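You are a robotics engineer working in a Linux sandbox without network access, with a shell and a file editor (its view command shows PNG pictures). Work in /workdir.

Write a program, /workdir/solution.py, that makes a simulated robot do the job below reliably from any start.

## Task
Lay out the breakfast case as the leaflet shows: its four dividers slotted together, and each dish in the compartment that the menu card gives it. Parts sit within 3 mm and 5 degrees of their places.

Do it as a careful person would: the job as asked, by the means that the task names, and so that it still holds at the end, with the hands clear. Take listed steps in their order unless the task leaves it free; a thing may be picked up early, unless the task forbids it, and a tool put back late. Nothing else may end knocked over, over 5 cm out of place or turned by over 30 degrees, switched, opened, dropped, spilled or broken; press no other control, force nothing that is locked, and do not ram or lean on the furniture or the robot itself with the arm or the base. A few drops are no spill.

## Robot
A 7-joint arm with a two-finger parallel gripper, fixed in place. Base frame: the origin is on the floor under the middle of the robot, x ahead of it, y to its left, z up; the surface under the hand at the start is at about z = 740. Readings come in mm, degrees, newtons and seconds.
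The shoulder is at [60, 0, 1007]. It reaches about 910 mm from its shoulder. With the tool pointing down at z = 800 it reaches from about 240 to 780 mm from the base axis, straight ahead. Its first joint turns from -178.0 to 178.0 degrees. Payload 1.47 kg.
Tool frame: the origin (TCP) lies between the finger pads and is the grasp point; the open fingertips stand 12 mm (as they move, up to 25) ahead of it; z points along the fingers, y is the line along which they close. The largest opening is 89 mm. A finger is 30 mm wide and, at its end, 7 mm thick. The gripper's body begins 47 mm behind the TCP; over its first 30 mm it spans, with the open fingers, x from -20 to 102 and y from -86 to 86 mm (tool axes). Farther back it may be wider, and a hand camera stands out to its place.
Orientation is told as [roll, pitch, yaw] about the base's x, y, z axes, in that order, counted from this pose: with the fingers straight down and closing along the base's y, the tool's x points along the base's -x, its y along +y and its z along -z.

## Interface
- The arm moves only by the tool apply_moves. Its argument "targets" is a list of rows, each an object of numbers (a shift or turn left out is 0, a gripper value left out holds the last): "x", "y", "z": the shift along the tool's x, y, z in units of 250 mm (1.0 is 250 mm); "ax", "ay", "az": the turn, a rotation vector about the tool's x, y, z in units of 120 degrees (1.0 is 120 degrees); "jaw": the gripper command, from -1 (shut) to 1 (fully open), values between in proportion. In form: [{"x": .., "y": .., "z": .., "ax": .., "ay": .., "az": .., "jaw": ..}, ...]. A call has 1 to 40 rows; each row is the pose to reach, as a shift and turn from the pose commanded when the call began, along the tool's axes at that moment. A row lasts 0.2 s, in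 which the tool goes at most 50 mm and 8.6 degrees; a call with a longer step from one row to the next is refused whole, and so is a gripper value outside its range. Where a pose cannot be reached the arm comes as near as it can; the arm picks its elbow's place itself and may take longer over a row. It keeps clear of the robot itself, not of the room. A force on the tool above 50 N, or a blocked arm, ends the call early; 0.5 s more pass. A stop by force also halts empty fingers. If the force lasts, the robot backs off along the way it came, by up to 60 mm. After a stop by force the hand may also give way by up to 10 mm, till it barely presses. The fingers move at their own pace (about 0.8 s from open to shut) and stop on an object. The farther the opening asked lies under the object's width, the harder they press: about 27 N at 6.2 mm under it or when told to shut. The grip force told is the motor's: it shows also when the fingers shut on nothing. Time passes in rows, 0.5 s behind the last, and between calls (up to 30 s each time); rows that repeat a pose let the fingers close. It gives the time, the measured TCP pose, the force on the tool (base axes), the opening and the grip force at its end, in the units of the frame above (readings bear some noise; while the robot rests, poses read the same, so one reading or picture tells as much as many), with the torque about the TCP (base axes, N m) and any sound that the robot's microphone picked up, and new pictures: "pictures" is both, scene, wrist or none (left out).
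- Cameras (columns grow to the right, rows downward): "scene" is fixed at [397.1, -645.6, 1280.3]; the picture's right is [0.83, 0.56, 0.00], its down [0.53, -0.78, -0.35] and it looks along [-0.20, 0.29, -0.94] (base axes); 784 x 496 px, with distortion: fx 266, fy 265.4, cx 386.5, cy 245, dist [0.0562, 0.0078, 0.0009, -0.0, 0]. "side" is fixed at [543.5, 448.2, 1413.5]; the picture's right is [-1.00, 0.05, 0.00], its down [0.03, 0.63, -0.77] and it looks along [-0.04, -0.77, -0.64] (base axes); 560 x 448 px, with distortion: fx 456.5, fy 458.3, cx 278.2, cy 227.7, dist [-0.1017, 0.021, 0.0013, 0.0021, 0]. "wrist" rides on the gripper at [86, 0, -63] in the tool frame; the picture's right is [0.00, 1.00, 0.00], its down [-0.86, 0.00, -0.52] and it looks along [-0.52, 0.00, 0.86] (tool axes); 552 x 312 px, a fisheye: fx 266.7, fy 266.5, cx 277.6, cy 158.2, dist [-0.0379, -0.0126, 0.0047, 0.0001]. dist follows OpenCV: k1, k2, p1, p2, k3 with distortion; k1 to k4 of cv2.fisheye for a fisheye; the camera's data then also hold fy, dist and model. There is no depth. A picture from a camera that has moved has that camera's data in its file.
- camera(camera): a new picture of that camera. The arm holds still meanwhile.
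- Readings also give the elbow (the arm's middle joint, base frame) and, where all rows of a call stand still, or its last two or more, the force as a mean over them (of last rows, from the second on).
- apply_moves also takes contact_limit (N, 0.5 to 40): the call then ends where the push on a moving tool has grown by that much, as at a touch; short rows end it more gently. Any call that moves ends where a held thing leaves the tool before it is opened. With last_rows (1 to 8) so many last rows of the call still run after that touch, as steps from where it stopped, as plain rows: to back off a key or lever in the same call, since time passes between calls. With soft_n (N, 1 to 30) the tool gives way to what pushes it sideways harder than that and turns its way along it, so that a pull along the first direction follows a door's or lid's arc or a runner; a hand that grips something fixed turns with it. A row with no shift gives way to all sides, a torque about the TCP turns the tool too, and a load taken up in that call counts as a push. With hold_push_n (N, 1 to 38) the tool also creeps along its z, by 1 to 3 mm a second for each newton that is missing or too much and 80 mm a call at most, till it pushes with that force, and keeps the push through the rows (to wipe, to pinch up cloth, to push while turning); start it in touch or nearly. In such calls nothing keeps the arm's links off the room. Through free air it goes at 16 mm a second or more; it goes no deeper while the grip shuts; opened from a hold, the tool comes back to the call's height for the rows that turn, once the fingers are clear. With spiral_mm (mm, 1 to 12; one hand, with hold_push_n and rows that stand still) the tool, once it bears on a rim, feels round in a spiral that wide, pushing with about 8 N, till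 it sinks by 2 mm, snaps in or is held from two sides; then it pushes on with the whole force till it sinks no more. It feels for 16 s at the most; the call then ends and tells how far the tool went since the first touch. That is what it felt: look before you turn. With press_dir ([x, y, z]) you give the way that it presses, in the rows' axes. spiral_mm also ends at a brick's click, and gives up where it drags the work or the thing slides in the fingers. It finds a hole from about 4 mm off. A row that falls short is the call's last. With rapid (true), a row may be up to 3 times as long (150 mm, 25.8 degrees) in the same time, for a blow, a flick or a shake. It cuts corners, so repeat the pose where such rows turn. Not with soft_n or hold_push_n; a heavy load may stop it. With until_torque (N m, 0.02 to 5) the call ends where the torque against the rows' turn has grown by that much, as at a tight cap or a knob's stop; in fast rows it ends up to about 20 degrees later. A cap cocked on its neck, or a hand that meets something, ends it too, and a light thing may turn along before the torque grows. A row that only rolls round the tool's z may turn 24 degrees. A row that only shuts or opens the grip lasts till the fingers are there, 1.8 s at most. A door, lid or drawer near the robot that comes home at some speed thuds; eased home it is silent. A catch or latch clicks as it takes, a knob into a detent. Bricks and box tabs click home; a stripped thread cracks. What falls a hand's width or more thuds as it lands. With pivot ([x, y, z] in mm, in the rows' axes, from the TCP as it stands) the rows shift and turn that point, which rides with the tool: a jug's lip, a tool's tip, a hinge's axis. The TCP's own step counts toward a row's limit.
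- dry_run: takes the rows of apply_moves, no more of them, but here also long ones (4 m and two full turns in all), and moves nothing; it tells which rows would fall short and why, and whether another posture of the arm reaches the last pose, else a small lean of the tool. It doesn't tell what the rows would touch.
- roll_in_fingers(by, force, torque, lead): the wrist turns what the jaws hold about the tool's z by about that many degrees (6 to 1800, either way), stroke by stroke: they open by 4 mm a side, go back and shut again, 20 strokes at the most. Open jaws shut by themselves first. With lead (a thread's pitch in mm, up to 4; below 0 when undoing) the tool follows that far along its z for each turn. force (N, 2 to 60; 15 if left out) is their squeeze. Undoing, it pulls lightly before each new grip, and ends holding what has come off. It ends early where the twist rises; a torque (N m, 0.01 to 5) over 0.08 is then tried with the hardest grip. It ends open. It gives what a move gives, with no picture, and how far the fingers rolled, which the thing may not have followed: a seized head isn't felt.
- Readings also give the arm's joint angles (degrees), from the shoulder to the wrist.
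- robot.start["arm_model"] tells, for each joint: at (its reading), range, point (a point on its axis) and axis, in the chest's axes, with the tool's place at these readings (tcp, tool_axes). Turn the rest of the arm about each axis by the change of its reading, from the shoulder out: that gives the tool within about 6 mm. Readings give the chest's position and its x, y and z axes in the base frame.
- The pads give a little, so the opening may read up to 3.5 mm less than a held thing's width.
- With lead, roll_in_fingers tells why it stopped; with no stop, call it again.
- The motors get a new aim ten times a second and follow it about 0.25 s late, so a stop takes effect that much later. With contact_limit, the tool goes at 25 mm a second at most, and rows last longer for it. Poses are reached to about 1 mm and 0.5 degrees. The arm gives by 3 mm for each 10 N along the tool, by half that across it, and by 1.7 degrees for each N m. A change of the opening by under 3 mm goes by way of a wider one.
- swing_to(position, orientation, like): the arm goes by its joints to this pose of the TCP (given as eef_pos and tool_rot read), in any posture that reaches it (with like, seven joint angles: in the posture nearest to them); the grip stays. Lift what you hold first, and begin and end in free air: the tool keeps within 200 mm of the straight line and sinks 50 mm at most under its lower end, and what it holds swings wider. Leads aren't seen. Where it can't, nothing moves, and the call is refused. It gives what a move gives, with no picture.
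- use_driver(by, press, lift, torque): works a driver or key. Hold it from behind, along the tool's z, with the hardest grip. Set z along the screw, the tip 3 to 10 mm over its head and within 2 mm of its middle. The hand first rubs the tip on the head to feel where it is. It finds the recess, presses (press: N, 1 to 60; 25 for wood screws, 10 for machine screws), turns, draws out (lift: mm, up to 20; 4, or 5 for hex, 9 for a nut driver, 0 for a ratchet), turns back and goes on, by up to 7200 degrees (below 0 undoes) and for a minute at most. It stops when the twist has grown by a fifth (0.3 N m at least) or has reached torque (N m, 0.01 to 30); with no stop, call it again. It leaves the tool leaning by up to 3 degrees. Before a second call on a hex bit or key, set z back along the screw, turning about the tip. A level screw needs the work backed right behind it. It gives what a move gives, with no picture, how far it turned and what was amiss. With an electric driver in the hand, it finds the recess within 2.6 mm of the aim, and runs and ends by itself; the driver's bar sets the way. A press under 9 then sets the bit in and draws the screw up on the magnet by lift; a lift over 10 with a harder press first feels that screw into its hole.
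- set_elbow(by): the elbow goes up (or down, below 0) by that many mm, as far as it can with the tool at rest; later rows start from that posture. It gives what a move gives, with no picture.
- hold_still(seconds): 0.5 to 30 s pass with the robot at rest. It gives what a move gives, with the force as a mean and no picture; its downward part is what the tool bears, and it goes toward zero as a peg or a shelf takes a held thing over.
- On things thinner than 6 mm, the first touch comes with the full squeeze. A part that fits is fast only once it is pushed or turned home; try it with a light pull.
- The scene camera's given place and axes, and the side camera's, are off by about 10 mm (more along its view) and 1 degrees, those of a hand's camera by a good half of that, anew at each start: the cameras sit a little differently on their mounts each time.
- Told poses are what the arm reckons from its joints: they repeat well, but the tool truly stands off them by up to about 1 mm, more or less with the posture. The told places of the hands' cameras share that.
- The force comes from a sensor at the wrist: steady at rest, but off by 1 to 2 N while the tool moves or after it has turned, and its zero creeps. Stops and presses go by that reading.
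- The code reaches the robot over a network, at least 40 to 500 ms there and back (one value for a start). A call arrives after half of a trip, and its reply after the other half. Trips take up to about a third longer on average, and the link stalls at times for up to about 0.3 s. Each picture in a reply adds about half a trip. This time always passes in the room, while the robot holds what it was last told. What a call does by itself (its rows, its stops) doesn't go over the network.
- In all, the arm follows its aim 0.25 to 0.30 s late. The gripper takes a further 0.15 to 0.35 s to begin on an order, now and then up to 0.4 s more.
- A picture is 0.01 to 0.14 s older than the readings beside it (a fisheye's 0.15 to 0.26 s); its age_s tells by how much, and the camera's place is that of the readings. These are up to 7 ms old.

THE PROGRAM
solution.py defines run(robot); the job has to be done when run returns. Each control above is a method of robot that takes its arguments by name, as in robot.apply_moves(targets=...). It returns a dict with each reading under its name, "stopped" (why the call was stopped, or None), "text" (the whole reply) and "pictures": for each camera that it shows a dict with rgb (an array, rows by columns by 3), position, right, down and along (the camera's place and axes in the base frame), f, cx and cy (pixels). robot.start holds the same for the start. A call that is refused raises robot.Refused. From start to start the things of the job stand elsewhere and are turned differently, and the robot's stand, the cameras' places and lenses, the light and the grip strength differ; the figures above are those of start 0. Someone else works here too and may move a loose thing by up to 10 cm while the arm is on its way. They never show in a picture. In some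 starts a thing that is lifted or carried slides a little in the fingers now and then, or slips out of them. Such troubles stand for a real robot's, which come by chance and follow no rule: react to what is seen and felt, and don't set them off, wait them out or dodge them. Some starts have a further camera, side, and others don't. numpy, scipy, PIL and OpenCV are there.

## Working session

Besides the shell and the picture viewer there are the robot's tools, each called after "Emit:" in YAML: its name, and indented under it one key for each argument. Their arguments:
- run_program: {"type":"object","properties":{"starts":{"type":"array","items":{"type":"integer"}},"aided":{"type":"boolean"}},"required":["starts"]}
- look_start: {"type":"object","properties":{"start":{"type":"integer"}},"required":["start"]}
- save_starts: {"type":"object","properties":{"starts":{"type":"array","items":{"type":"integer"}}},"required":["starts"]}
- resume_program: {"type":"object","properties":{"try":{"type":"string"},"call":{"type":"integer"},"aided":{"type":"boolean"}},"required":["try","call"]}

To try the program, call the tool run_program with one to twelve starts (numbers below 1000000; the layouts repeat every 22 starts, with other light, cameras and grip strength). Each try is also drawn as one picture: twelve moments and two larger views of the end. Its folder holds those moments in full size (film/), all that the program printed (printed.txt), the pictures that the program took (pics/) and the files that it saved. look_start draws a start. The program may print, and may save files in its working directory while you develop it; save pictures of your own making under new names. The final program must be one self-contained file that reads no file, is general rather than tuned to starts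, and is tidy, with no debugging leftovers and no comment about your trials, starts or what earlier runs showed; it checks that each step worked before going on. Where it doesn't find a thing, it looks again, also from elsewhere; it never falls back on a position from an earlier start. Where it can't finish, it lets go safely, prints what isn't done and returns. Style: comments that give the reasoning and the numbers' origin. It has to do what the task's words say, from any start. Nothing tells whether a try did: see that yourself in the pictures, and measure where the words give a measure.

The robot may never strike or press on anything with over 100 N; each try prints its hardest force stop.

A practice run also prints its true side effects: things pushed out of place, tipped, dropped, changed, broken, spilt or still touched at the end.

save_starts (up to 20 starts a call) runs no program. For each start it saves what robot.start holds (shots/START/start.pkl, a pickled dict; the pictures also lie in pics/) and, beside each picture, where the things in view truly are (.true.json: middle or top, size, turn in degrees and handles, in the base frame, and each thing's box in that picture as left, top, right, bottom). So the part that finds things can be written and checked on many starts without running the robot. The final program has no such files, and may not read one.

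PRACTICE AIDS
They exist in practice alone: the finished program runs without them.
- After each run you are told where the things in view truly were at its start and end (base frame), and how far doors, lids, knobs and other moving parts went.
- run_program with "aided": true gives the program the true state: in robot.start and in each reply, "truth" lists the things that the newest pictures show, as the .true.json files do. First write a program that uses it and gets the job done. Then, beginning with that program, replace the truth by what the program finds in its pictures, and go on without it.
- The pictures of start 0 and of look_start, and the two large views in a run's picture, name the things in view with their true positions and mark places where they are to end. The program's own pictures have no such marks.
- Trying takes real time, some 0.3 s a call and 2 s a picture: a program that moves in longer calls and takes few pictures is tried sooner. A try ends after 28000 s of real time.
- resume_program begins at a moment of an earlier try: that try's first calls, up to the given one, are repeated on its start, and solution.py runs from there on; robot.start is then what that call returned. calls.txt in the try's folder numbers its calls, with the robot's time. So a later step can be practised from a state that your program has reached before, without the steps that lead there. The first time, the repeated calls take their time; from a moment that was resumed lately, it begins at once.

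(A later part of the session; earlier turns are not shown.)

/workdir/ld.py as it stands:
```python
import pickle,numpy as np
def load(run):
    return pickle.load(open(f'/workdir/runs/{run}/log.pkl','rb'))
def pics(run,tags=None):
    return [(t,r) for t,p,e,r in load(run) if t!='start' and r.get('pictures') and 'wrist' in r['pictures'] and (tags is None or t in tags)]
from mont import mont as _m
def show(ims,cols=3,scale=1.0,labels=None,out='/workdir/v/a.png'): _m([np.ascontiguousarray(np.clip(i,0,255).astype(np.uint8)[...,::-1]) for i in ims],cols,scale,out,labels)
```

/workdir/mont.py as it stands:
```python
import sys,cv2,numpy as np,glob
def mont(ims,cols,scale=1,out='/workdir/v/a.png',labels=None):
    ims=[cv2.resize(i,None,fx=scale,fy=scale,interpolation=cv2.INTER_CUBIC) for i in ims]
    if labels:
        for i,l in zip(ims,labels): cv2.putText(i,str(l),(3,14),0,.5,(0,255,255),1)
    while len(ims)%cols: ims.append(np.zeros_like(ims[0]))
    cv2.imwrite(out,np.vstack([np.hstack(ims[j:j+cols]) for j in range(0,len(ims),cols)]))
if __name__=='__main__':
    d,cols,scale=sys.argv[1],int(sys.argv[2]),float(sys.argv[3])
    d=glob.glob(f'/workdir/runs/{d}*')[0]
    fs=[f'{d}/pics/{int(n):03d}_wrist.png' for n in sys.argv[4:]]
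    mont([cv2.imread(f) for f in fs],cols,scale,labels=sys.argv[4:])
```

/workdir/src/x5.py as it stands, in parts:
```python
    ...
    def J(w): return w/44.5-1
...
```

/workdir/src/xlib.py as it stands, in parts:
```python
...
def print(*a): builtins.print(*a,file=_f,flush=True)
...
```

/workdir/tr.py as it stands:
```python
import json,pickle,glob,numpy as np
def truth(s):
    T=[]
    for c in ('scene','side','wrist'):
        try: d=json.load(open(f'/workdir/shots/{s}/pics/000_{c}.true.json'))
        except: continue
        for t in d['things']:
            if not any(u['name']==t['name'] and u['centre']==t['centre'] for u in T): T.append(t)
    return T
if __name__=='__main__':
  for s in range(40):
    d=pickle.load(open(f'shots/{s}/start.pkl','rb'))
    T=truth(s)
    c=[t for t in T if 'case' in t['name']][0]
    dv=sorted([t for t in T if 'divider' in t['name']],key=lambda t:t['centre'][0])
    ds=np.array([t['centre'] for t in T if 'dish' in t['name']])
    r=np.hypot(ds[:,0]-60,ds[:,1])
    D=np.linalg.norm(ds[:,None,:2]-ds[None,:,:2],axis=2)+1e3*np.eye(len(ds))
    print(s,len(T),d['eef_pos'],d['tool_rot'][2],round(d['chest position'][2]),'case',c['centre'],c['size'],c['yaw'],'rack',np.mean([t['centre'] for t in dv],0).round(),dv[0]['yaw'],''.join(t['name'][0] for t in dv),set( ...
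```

View /workdir/v/a.png

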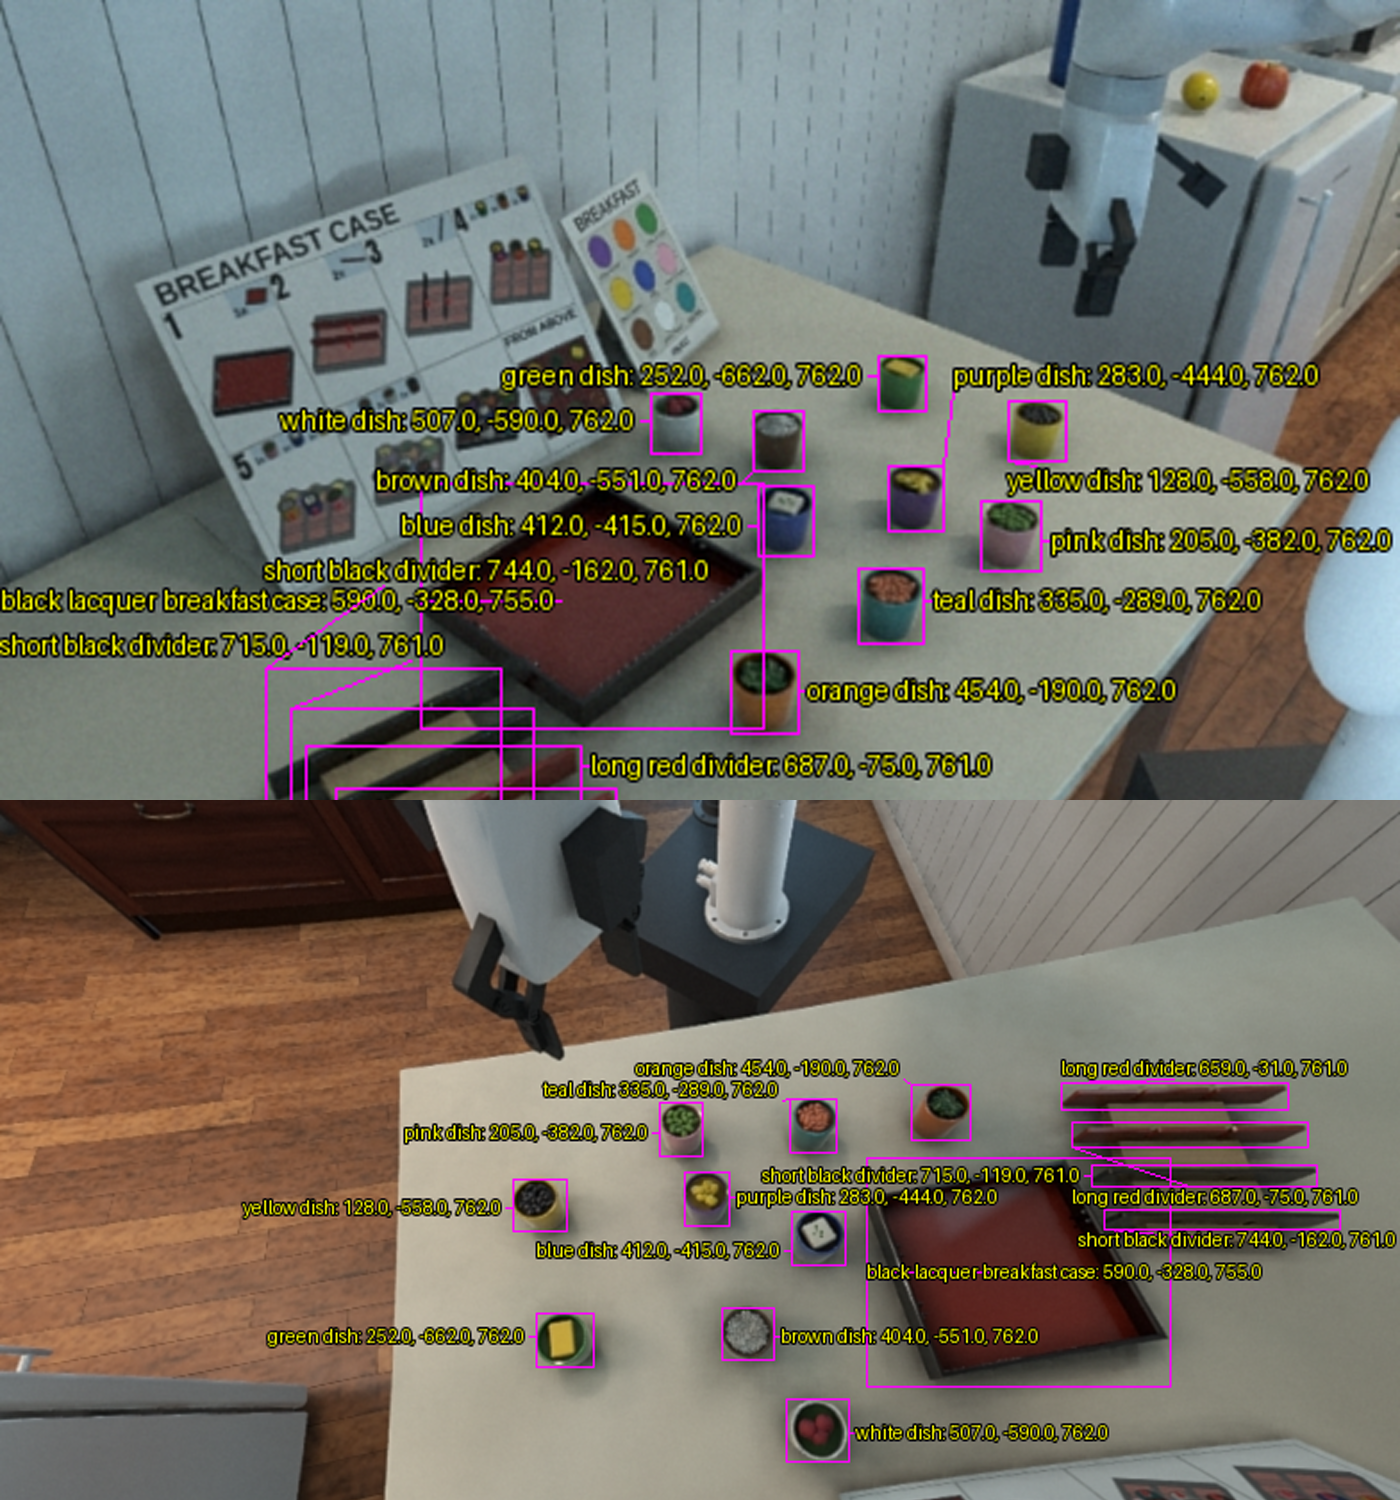

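```bash
cd /workdir && cat > an3.py <<'E'
from tr import *
from scipy.spatial.transform import Rotation as Rot
print({tuple(np.round(pickle.load(open(f'shots/{s}/start.pkl','rb'))['chest position'])) for s in range(40)})
R0=np.diag([-1.,1.,-1.]); S=np.array([60,0,1007.]); U,F=297.7,351.2
unit=lambda v:v/np.linalg.norm(v)
def posture(p,R):
    z=R[:,2]; fl=p-247*z-S; f=unit(fl*[1,1,0])
    for _ in range(10):
        side=unit(f-(f@z)*z); w=fl-76*side; d=np.linalg.norm(w)
        a=np.arcsin(w[2]/d)-np.arccos(np.clip((d*d+F*F-U*U)/(2*d*F),-1,1))
        f=unit(w*[1,1,0])*np.cos(a)+[0,0,np.sin(a)]
    return d
print(posture(np.array([780,0,800.]),R0))
for s in range(22):
    out=[]
    for t in sorted([t for t in truth(s) if t['name'].endswith('divider')],key=lambda t:np.hypot(t['centre'][0]-60,t['centre'][1])):
        best=None
        for y in (t['yaw'],t['yaw']+180):
            u=np.array([np.cos(np.radians(y)),np.sin(np.radians(y)),0])
            for pit in range(0,31,5):
                for rol in range(-16,17,2):
                    for off in (12,-12):
                        R=Rot.from_euler('yxz',[pit,rol,y],degrees=True).as_matrix()@R0
                        p=np.array([*t['centre'][:2],785])-u*off
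                        if max(posture(p,R),posture(p-50*R[:,2],R))<641:
                            c=pit+4*abs(rol)+(off<0)*8
                            if best is None or c<best[0]: best=(c,pit,rol,off)
        out.append((int(np.hypot(t['centre'][0]-60,t['centre'][1])),best and best[1:]))
    if any(o[1]!=(0,0,12) for o in out): print(s,out)
E
python3 an3.py
```

```text
{(np.float64(-0.0), np.float64(-0.0), np.float64(1007.0))}
645.241040232253
2 [(572, (0, 0, 12)), (621, (0, 0, 12)), (670, (0, 0, 12)), (719, (0, -2, 12))]
4 [(654, (0, 0, 12)), (702, (0, 0, 12)), (751, (0, -8, 12)), (801, None)]
5 [(691, (0, 0, 12)), (726, (0, -2, 12)), (763, (15, 0, -12)), (802, (30, 4, -12))]
7 [(708, (0, 0, 12)), (722, (0, 0, 12)), (740, (10, 0, 12)), (761, (10, 0, -12))]
8 [(605, (0, 0, 12)), (651, (0, 0, 12)), (698, (0, 0, 12)), (746, (20, 0, -12))]
9 [(688, (0, 0, 12)), (711, (0, 0, 12)), (737, (10, 0, 12)), (765, (20, 0, 12))]
11 [(625, (0, 0, 12)), (657, (0, 0, 12)), (692, (0, 0, 12)), (728, (10, 0, 12))]
14 [(567, (0, 0, 12)), (616, (0, 0, 12)), (665, (0, 0, 12)), (715, (5, 0, 12))]
16 [(600, (0, 0, 12)), (647, (0, 0, 12)), (695, (0, 0, 12)), (744, (0, -6, 12))]
17 [(653, (0, 0, 12)), (701, (0, 0, 12)), (750, (0, -8, 12)), (799, (20, 16, -12))]
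20 [(668, (0, 0, 12)), (697, (0, 0, 12)), (729, (10, 0, 12)), (762, (20, 0, 12))]
```

```bash
cd /workdir && mkdir -p dev && cat > dev/core.py <<'E'
import itertools
import cv2
import numpy as np
from numpy.linalg import inv, norm
from scipy.spatial.transform import Rotation
TABLE=740.
UP=np.array([0,0,1.])
def unit(v):
    return v/np.maximum(norm(v,axis=-1,keepdims=True),1e-9)
def wrap(a,period=360): return (a+period/2)%period-period/2
def frame(origin=(0,0,0),axes=np.eye(3)):
    pose=np.eye(4); pose[:3,:3]=axes; pose[:3,3]=origin; return pose
def turn(order,*angles):
    return Rotation.from_euler(order,np.squeeze(angles),degrees=True).as_matrix()
def moved(pose,step):
    return pose@frame(step[:3],cv2.Rodrigues(np.radians(step[3:]))[0])
def apply(pose,points): return points@pose[:3,:3].T+pose[:3,3]
def heading(v): return np.degrees(np.arctan2(v[1],v[0]))

class View:
    def __init__(self,picture,opening,mount):
        self.picture,self.opening=picture,opening
        self.told=frame(picture['position'],Rotation.from_matrix(np.column_stack([picture[k] for k in('right','down','along')])).as_matrix())
        self.camera=self.told@mount
        self.eye=self.camera[:3,3]
        self.rgb=picture['rgb'].astype(np.float32)
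        h,w=self.rgb.shape[:2]
        self.clear=np.zeros((h,w),np.uint8)
        cv2.circle(self.clear,(round(picture['cx']),round(picture['cy'])),w//2-4,1,-1)
        self.clear[:2]=self.clear[-2:]=0
    def pixels(self,points,camera=None):
        camera=self.camera if camera is None else camera
        p=(points-camera[:3,3])@camera[:3,:3]; lens=self.picture
        r=np.maximum(np.hypot(p[...,0],p[...,1]),1e-9); a=np.minimum(np.arctan2(r,p[...,2]),1.5)
        a=a*np.polyval([*lens['dist'][::-1],1],a*a)
        return p[...,:2]*(a/r)[...,None]*[lens['f'],lens['fy']]+[lens['cx'],lens['cy']]
def sample(image,pixels):
    flat=pixels.reshape(-1,2).astype(np.float32); n=len(flat)
    grid=np.pad(flat,((0,-n%512),(0,0))).reshape(-1,512,2)
    return cv2.remap(image,grid,None,cv2.INTER_LINEAR).reshape(-1,*image.shape[2:])[:n].reshape(pixels.shape[:-1]+image.shape[2:])

def box_outline(size,eye,spacing=4.):
    half=np.array(size)/2; out=[]
    for k in range(3):
        i,j=(k+1)%3,(k+2)%3
        for si,sj in itertools.product((-1,1),repeat=2):
            if (si*eye[i]>half[i])!=(sj*eye[j]>half[j]):
                n=max(3,int(size[k]/spacing)); e=np.zeros((n,3,3))
                e[:,0,k]=(np.arange(n)+1)/(n+1)*size[k]-half[k]; e[:,0,i]=si*half[i]; e[:,0,j]=sj*half[j]
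                e[:,1,k]=1; e[:,2,i]=si; e[:,2,j]=sj
                out.append(e)
    return np.concatenate(out)

def match_edges(view,pose,outline,reach,dark):
    p=outline[:,0]
    at,ahead,outside=(view.pixels(apply(pose,q)) for q in (p,p+.5*outline[:,1],p+.5*outline[:,2]))
    along=unit(ahead-at); across=along[:,::-1]*[1,-1]
    across*=np.sign(np.sum(across*(outside-at),1))[:,None]
    steps=np.arange(-reach-1.5,reach+1.6,.5)
    line=at[:,None]+steps[:,None]*across[:,None]
    strip=sum(sample(view.rgb,line+k*along[:,None]) for k in(-1.5,0,1.5))/3
    slope=strip[:,4:]-strip[:,:-4]
    strength=slope.mean(-1) if dark else norm(slope,axis=-1)/3**.5
    clear=sample(view.clear,line)>0
    strength=strength*(clear[:,4:]&clear[:,:-4]); steps=steps[2:-2]
    mid=strength[:,1:-1]
    peaks=mid*((mid>=strength[:,2:])&(mid>=strength[:,:-2]))*(1-.5*(steps[1:-1]/reach)**2)
    k=peaks.argmax(1)+1; rows=np.arange(len(k))
    a,b,c=(strength[rows,k+d] for d in(-1,0,1))
    offset=steps[k]+.25*(a-c)/np.minimum(a-2*b+c,-1e-6)
    weight=np.clip((peaks.max(1)-3)/20,0,1)
    seen=clear[:,clear.shape[1]//2]
    return p[seen],(at+np.clip(offset,-reach,reach)[:,None]*across)[seen],across[seen],weight[seen]

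def solve(misses,weights,x,spread,scale):
    """Robust Gauss-Newton with prior"""
    free=np.flatnonzero(spread); x=x.copy()
    miss=misses(x); J=np.column_stack([(misses(x+.01*np.eye(len(x))[i])-miss)/.01 for i in free])
    prior=1/np.array(spread,float)[free]**2; step=np.zeros(len(free))
    for s in (2*scale,scale,scale,scale):
        w=weights/(1+((miss+J@step)/s)**2)**2
        step=-np.linalg.solve(J.T@(J*w[:,None])+np.diag(prior),J.T@(w*miss)+prior*x[free])
    x[free]+=step
    return x,miss+J@step
E
cat > dev/t1.py <<'E'
import sys; sys.path[:0]=['/workdir','/workdir/dev']
from core import *; from ld import *
import glob,os,time
CASE=np.array([222,204,30.])
def calib(P,case,fit_size=False):
    x=np.zeros(15); spread=[10,10,10,1,1,1, 20,20,0,0,0,10]+[5*fit_size,5*fit_size,0]
    for reach in (24,16,10,6,4,3,2):
        V=[View(r['pictures']['wrist'],88,moved(np.eye(4),x[:6])) for t,r in P]
        pose=moved(case,x[6:12]); size=CASE+x[12:]
        M=[match_edges(v,pose,box_outline(size,apply(inv(pose),v.eye)),reach,True) for v in V]
        def misses(x):
            m=moved(np.eye(4),x[:6]); q=moved(case,x[6:12])
            return np.concatenate([np.sum((v.pixels(apply(q,p*(CASE+x[12:])/size),v.told@m)-f)*a,1) for v,(p,f,a,w) in zip(V,M)])
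        W=np.concatenate([m[3]*(m[0][:,2]>14.9) for m in M])
        x,miss=solve(misses,W,x,spread,reach/3)
    return x,moved(case,x[6:12]),miss,W,V,M
if __name__=='__main__':
    mounts={}
    for R in sorted(os.path.basename(d) for d in glob.glob('/workdir/runs/009*')):
        P=pics(R,['survey','case'])
        t=[o for _,r in P for o in r['truth'] if 'case' in o['name']][0]
        case=frame(t['centre'],turn('z',t['yaw']))
        x,pose,miss,W,V,M=calib(P,case,True)
        x2,pose,miss,W,V,M=calib(P,case)
        mounts[R]=(moved(np.eye(4),x2[:6]),pose)
        print(R[-2:],x2[:6].round(2),x2[[6,7,11]].round(2),'size',x[12:14].round(2),'d',(x-x2)[:3].round(1),'med',np.median(abs(miss[W>.5])).round(2))
    pickle.dump(mounts,open('/workdir/dev/mounts.pkl','wb'))
E
time python3 dev/t1.py
```

```text
44 [-1.14  4.97 -0.52  0.17  0.43  0.16] [ 0.25 -0.86  0.46] size [-4.49  0.99] d [ 0.2 -0.  -1.1] med 0.23
45 [-1.09  3.18 -2.74  0.02 -0.    0.68] [-0.98  1.36 -0.56] size [-0.8  -7.38] d [-0.6  1.   1.3] med 0.18
47 [-7.03  3.73 10.4   0.47  0.69  0.27] [ 0.11  1.44 -0.39] size [-0.22 -0.57] d [-0.2 -0.2  0.3] med 0.19
50 [-0.68 -4.08 11.46 -0.33  0.23  0.4 ] [-0.09 -1.64  0.36] size [ 0.04 -0.18] d [-0.1  0.   0.1] med 0.24
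52 [-4.46  2.14  5.3  -0.53 -0.51 -0.13] [1.06 0.97 0.14] size [0.29 0.19] d [-0.1 -0.  -0.2] med 0.18
53 [-0.97  1.39 -3.93 -0.15 -0.35  0.5 ] [ 0.89 -2.42 -0.68] size [-7.98 -6.94] d [-1.5  0.1  3.3] med 0.37
54 [ 2.09 -7.   -1.27 -0.65 -0.46 -0.06] [ 0.38 -1.71 -0.57] size [ 0.07 -6.11] d [-0.4  0.3 -0. ] med 0.26
58 [  0.25   9.87 -16.32   1.19   0.07  -0.11] [-4.    3.56 -0.17] size [-6.21  0.07] d [-1.7 -4.9  4.4] med 0.46
59 [-0.34  1.28 -1.87 -0.33 -0.13  0.03] [ 1.56 -0.17 -0.01] size [-0.05  0.48] d [-0.1  0.2 -0.3] med 0.25
62 [  1.87   2.38 -11.08   0.13   0.27   0.33] [0.02 1.41 0.14] size [2.71 2.4 ] d [ 0.3  0.1 -2.5] med 0.34
63 [  0.85   1.39 -13.63   0.02   0.21   0.29] [-0.83 -0.59  0.03] size [-6.8 -0.5] d [-0.5  1.1  0.9] med 0.21
65 [ 1.83  2.04  1.59  0.23  0.52 -0.02] [0.2  1.55 0.25] size [-1.56 -1.1 ] d [-0.   0.5  1.5] med 0.18
real	0m5.714s
user	0m4.673s
sys	0m0.788s
```

```bash
cd /workdir && cat > dev/dr.py <<'E'
import cv2,numpy as np
def canvas(view,k=2,gain=1.3):
    return cv2.resize(np.clip(view.picture['rgb']*gain,0,255).astype(np.uint8),None,fx=k,fy=k,interpolation=cv2.INTER_CUBIC)
def dots(im,px,col=(0,255,0),k=2,r=1):
    for p in np.reshape(px,(-1,2)):
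        if np.abs(p).max()<3000: cv2.circle(im,tuple(np.round(((p+.5)*k-.5)*16).astype(int)),int(r*16),col,-1,cv2.LINE_AA,4)
    return im
E
cat > dev/t2.py <<'E'
from t1 import *; from dr import *
R='009_start'+sys.argv[1]
P=pics(R,['survey','case'])
t=[o for _,r in P for o in r['truth'] if 'case' in o['name']][0]
x,pose,miss,W,V,M=calib(P,frame(t['centre'],turn('z',t['yaw'])))
ims=[]
for v,m in list(zip(V,M))[4:8]:
    im=canvas(v,1.5); dots(im,v.pixels(apply(pose,m[0])),k=1.5); dots(im,m[1][m[3]>.3],(255,0,255),k=1.5); ims.append(im)
show(ims,2)
E
cd dev && python3 t2.py 58
```

```text
(no output)
```

View /workdir/v/a.png

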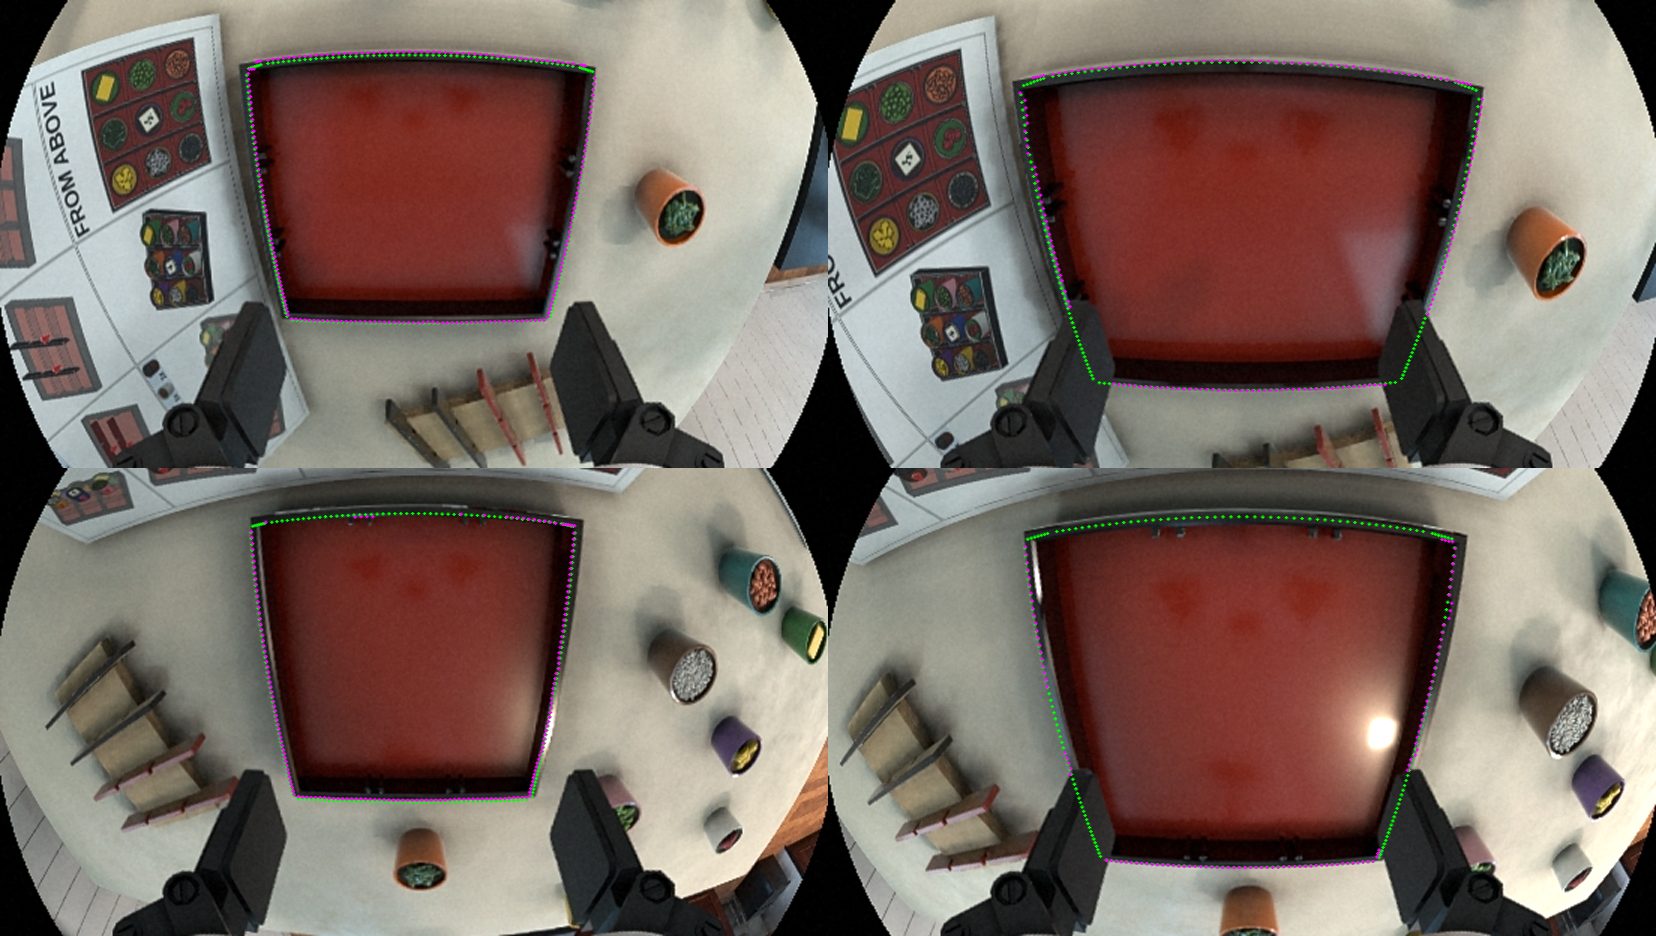

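```bash
cd /workdir/dev && python3 - <<'E'
s=open('core.py').read()
a=s.index('def match_edges'); b=s.index('def solve')
s=s[:a]+'''def match_edges(view,pose,outline,reach,dark):
    p=outline[:,0]
    at,ahead,outside=(view.pixels(apply(pose,q)) for q in (p,p+.5*outline[:,1],p+.5*outline[:,2]))
    along=unit(ahead-at); across=along[:,::-1]*[1,-1]
    across*=np.sign(np.sum(across*(outside-at),1))[:,None]
    blur=max(.7,reach/3); pad=int(6*blur)
    steps=np.arange(-2*reach-pad,2*reach+pad+1)/2
    line=at[:,None]+steps[:,None]*across[:,None]
    strip=sum(sample(view.rgb,line+k*along[:,None]) for k in(-1.5,0,1.5))/3
    slope=gaussian_filter1d(strip,2*blur,axis=1,order=1)*5*blur
    strength=slope.mean(-1) if dark else norm(slope,axis=-1)/3**.5
    clear=minimum_filter1d(sample(view.clear,line),pad,axis=1)>0
    strength=(strength*clear)[:,pad:-pad]; steps=steps[pad:-pad]
    mid=strength[:,1:-1]
    peaks=mid*((mid>=strength[:,2:])&(mid>=strength[:,:-2]))*(1-.3*(steps[1:-1]/reach)**2)
    k=peaks.argmax(1)+1; rows=np.arange(len(k))
    a,b,c=(strength[rows,k+d] for d in(-1,0,1))
    offset=steps[k]+np.clip(.25*(a-c)/np.minimum(a-2*b+c,-1e-6),-.25,.25)
    weight=np.clip((peaks.max(1)-3)/20,0,1)
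    seen=clear[:,clear.shape[1]//2]
    return p[seen],(at+offset[:,None]*across)[seen],across[seen],weight[seen]

'''+s[b:]
s=s.replace('from scipy.spatial','from scipy.ndimage import gaussian_filter1d, minimum_filter1d\nfrom scipy.spatial')
s=s.replace('w=weights/(1+((miss+J@step)/s)**2)**2','w=weights/(1+((miss+J@step)/s)**2)')
open('core.py','w').write(s)
E
time python3 t1.py
```

```text
44 [-1.14  5.05 -0.57  0.19  0.42  0.12] [ 0.27 -0.89  0.5 ] size [-4.19  1.25] d [-0.1  0.7 -1. ] med 0.25
45 [-1.15  3.17 -2.75  0.02  0.01  0.69] [-1.    1.33 -0.57] size [-0.92 -7.36] d [-0.7  1.2  1.5] med 0.18
47 [-7.18  3.76 10.41  0.48  0.71  0.27] [ 0.11  1.39 -0.38] size [-0.18 -0.56] d [-0.1 -0.2  0.3] med 0.2
50 [-0.64 -3.91 11.34 -0.3   0.23  0.42] [-0.15 -1.54  0.36] size [0.47 0.16] d [-0.1 -0.1 -0.3] med 0.25
52 [-4.41  2.97  5.67 -0.43 -0.52 -0.12] [0.99 1.01 0.15] size [0.5  0.22] d [-0.  -0.1 -0.4] med 0.2
53 [-2.64  2.49 -1.72  0.06  0.11 -0.1 ] [ 0.11 -1.42  0.04] size [1.23 0.72] d [ 0.1  1.7 -2.4] med 0.28
54 [ 2.27 -7.11 -1.37 -0.68 -0.49 -0.07] [ 0.39 -1.76 -0.55] size [0.71 0.64] d [ 0.   0.  -0.6] med 0.25
58 [ -1.61   4.85 -11.89   0.29   0.43   0.08] [-1.14  1.37 -0.53] size [19.16  0.1 ] d [-0.   0.  -0.1] med 0.18
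59 [-0.33  1.21 -1.9  -0.34 -0.13  0.05] [ 1.5  -0.17 -0.04] size [0.46 0.62] d [-0.   0.1 -0.5] med 0.25
62 [  2.01   2.21 -11.3    0.1    0.23   0.34] [-0.17  1.34  0.08] size [1.98 2.35] d [ 0.2  0.4 -2.1] med 0.36
63 [ 8.800e-01  1.290e+00 -1.369e+01  1.000e-02  2.000e-01  2.900e-01] [-0.82 -0.58  0.03] size [-6.77 -0.47] d [-0.7  1.3  1. ] med 0.21
65 [ 1.91  2.09  1.63  0.23  0.51 -0.03] [0.22 1.53 0.25] size [-1.48 -1.06] d [0.1 0.4 1.4] med 0.18
real	0m9.398s
user	0m8.745s
sys	0m0.521s
```

```bash
cd /workdir/dev && cat >> dr.py <<'E'
import sys; sys.path[:0]=['/workdir','/workdir/dev']
from ld import *
import glob,os,time
RUNS=sorted(os.path.basename(d) for d in glob.glob('/workdir/runs/009*'))
MOUNTS=pickle.load(open('/workdir/dev/mounts.pkl','rb'))
np.set_printoptions(suppress=True,linewidth=200)
def lines(im,view,pts,col=(0,255,0),k=2):
    pts=np.array(pts,float); q=np.concatenate([np.linspace(a,b,12) for a,b in zip(pts[:-1],pts[1:])])
    cv2.polylines(im,[np.round(((view.pixels(q)+.5)*k-.5)*16).astype(np.int32)],False,col,1,cv2.LINE_AA,4)
def boxlines(im,view,pose,size,col=(0,255,0),k=2):
    h=np.array(size)/2; f=lambda p:np.array(p)*h@pose[:3,:3].T+pose[:3,3]
    for z in(-1,1): lines(im,view,f([(-1,-1,z),(1,-1,z),(1,1,z),(-1,1,z),(-1,-1,z)]),col,k)
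    for x in(-1,1):
        for y in(-1,1): lines(im,view,f([(x,y,-1),(x,y,1)]),col,k)
E
cat > t3.py <<'E'
from core import *; from dr import *
R='009_start58'; P=pics(R); m=MOUNTS[R][0]; ims=[]
for i in (59,33,14,66):
    r=P[i][1]; v=View(r['pictures']['wrist'],0,m); w=r['gripper_width']/2
    T=frame(r['eef_pos'],turn('xyz',*r['tool_rot'])@np.diag([-1,1,-1.]))
    if i==59: print((inv(T)@v.told).round(4))
    im=canvas(v,4,2.5); tip=np.interp(2*w,[0,24,44,70,89],[25,25,23.7,19,12])
    for s in(1,):
        boxlines(im,v,T@frame([0,s*(w+3.5),tip-10]),(30,7,20),k=4)
        boxlines(im,v,T@frame([0,s*(w+7),tip-30]),(30,14,20),(255,0,0),k=4)
    ims.append(im[680:,900:1800].copy())
show(ims,2)
E
python3 t3.py
```

```text
[[  0.0008  -0.8554  -0.5179  85.2528]
 [  1.       0.0004   0.001    0.5222]
 [ -0.0007  -0.5179   0.8554 -63.4028]
 [  0.       0.       0.       1.    ]]
```

View /workdir/v/a.png

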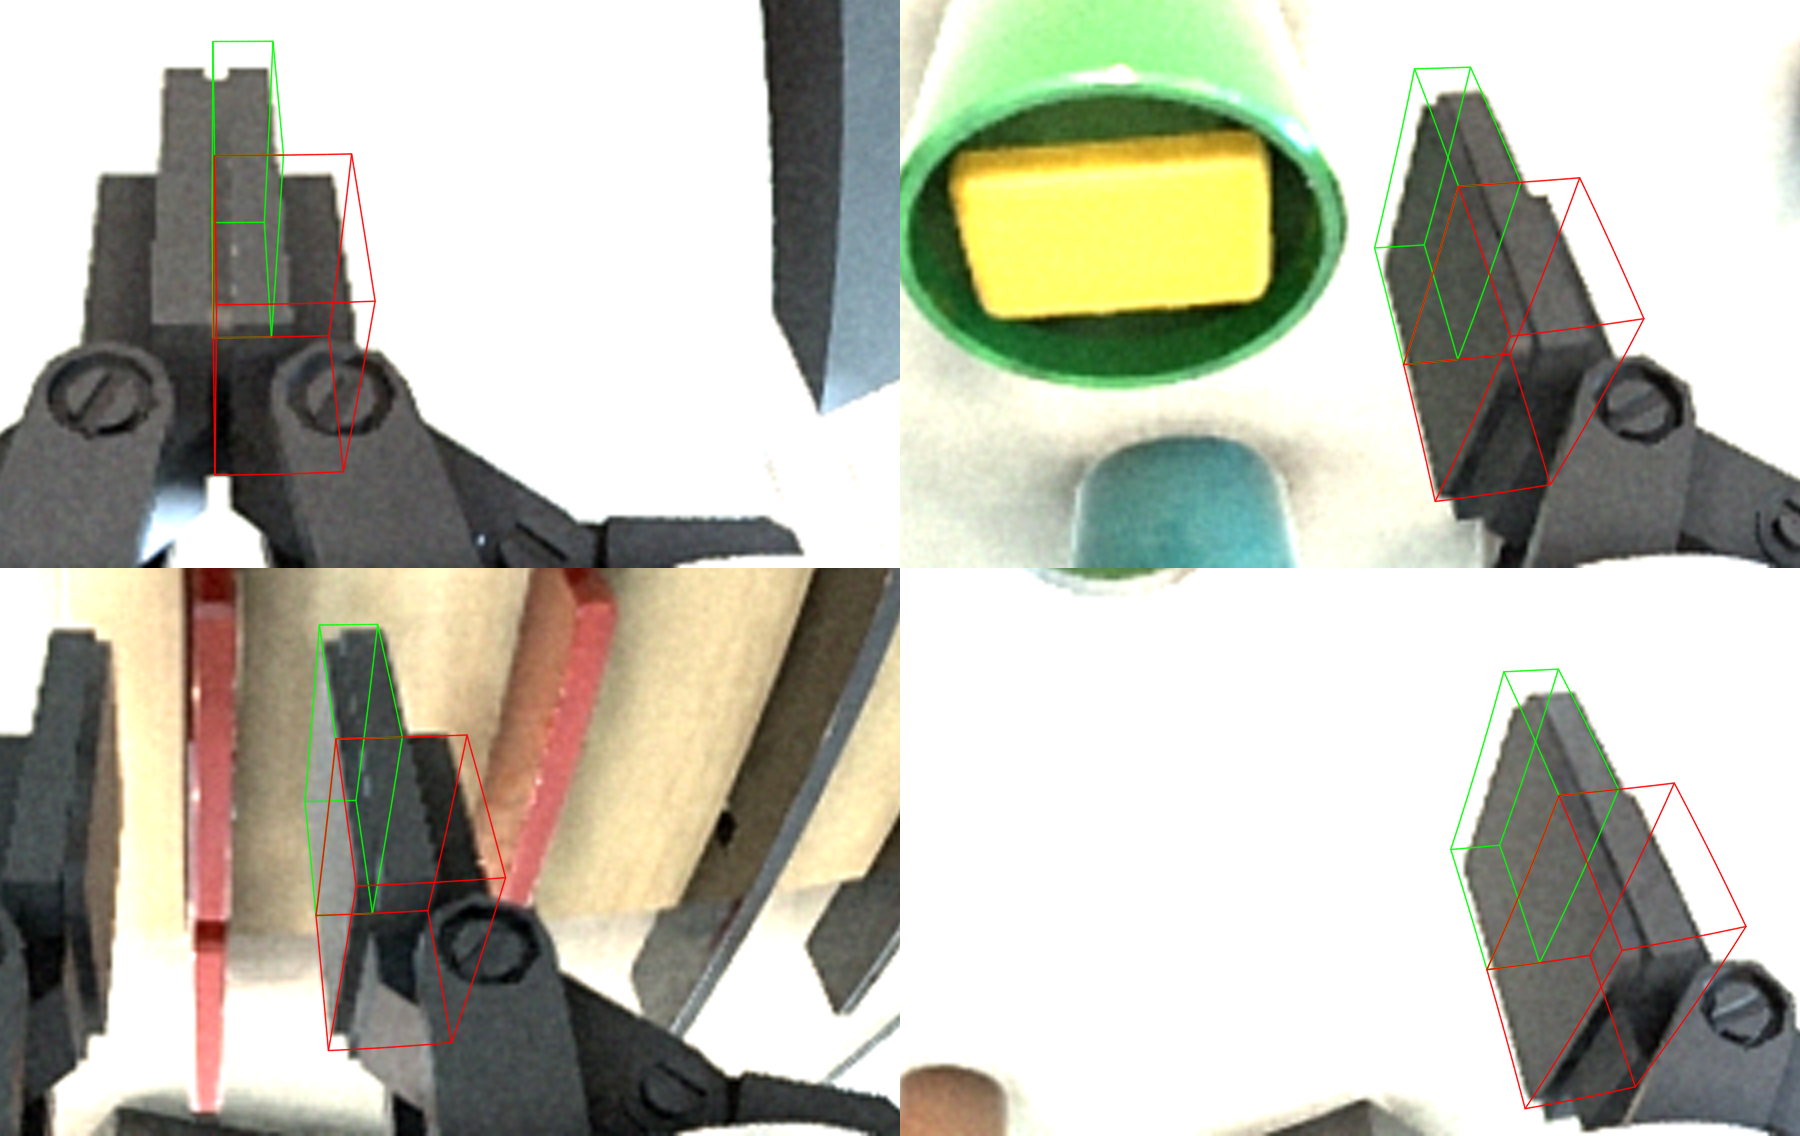

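```bash
cd /workdir/dev && cat >> core.py <<'E'

DISH_H,RIM,BORE,FOOT=45.,26.,23.,24.
def dish_outline(eye):
    a=np.linspace(0,2*np.pi,72,endpoint=False)
    out=np.column_stack([np.cos(a),np.sin(a),0*a]); around=np.cross(UP,out)
    level=FOOT+(RIM-FOOT)*(eye[2]/DISH_H+.5)
    wall=out@eye>level; top,bottom=eye[2]>DISH_H/2,eye[2]<-DISH_H/2
    h=UP*DISH_H/2
    parts=[np.stack([RIM*out+h,around,out+UP],1)[wall!=top],np.stack([FOOT*out-h,around,out-UP],1)[wall!=bottom]]
    if top: parts.append(np.stack([BORE*out+h,around,out],1))
    if norm(eye[:2])>abs(level):
        for side in(-1,1):
            a=np.arctan2(eye[1],eye[0])+side*np.arccos(level/norm(eye[:2])); o=np.array([np.cos(a),np.sin(a),0])
            parts.append([[p,unit((RIM-FOOT)*o+2*h),o] for p in np.linspace(FOOT*o-h,RIM*o+h,14)[1:-1]])
    return np.concatenate(parts)

def fit(views,pose,outline,spread,reaches=(8,5,3,2),dark=False):
    x=np.zeros(6)
    for reach in reaches:
        now=moved(pose,x)
        M=[match_edges(v,now,outline(apply(inv(now),v.eye)),reach,dark) for v in views]
        def misses(x):
            q=moved(pose,x)
            return np.concatenate([np.sum((v.pixels(apply(q,p))-f)*a,1) for v,(p,f,a,w) in zip(views,M)])
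        W=np.concatenate([m[3] for m in M])
        x,miss=solve(misses,W,x,spread,reach/3)
    return moved(pose,x),np.sum(W*(abs(miss)<1))/max(len(W),20)
def toolpose(r): return frame(r['eef_pos'],turn('xyz',*r['tool_rot'])@np.diag([-1,1,-1.]))
E
cat > t4.py <<'E'
from core import *; from dr import *
R='009_start58'; P=pics(R,['dish','dishlow','dpregrip']); m=MOUNTS[R][0]; ims=[]
for i in (0,15,21):
    V=[View(r['pictures']['wrist'],0,m) for t,r in P[i:i+3]]
    p=frame([*P[i+2][1]['eef_pos'][:2],762.5])
    q,ok=fit(V,p,dish_outline,[5,5,0,0,0,0],(3,3,2)); print((q-p)[:3,3].round(2),ok)
    for v in V[1:]:
        k=5; im=canvas(v,k,1.3); px=v.pixels(apply(q,dish_outline(apply(inv(q),v.eye))[:,0])); dots(im,px,(255,0,255),k,1.5)
        c=(v.pixels(q[:3,3])*k).astype(int); ims.append(im[c[1]-300:c[1]+400,c[0]-310:c[0]+310].copy())
show(ims[::2]+ims[1::2],3)
E
python3 t4.py
```

```text
[0.02 1.45 0.  ] 0.6098718364507196
[0.05 1.08 0.  ] 0.34577704932496306
[0.54 1.65 0.  ] 0.5559030001811563
```

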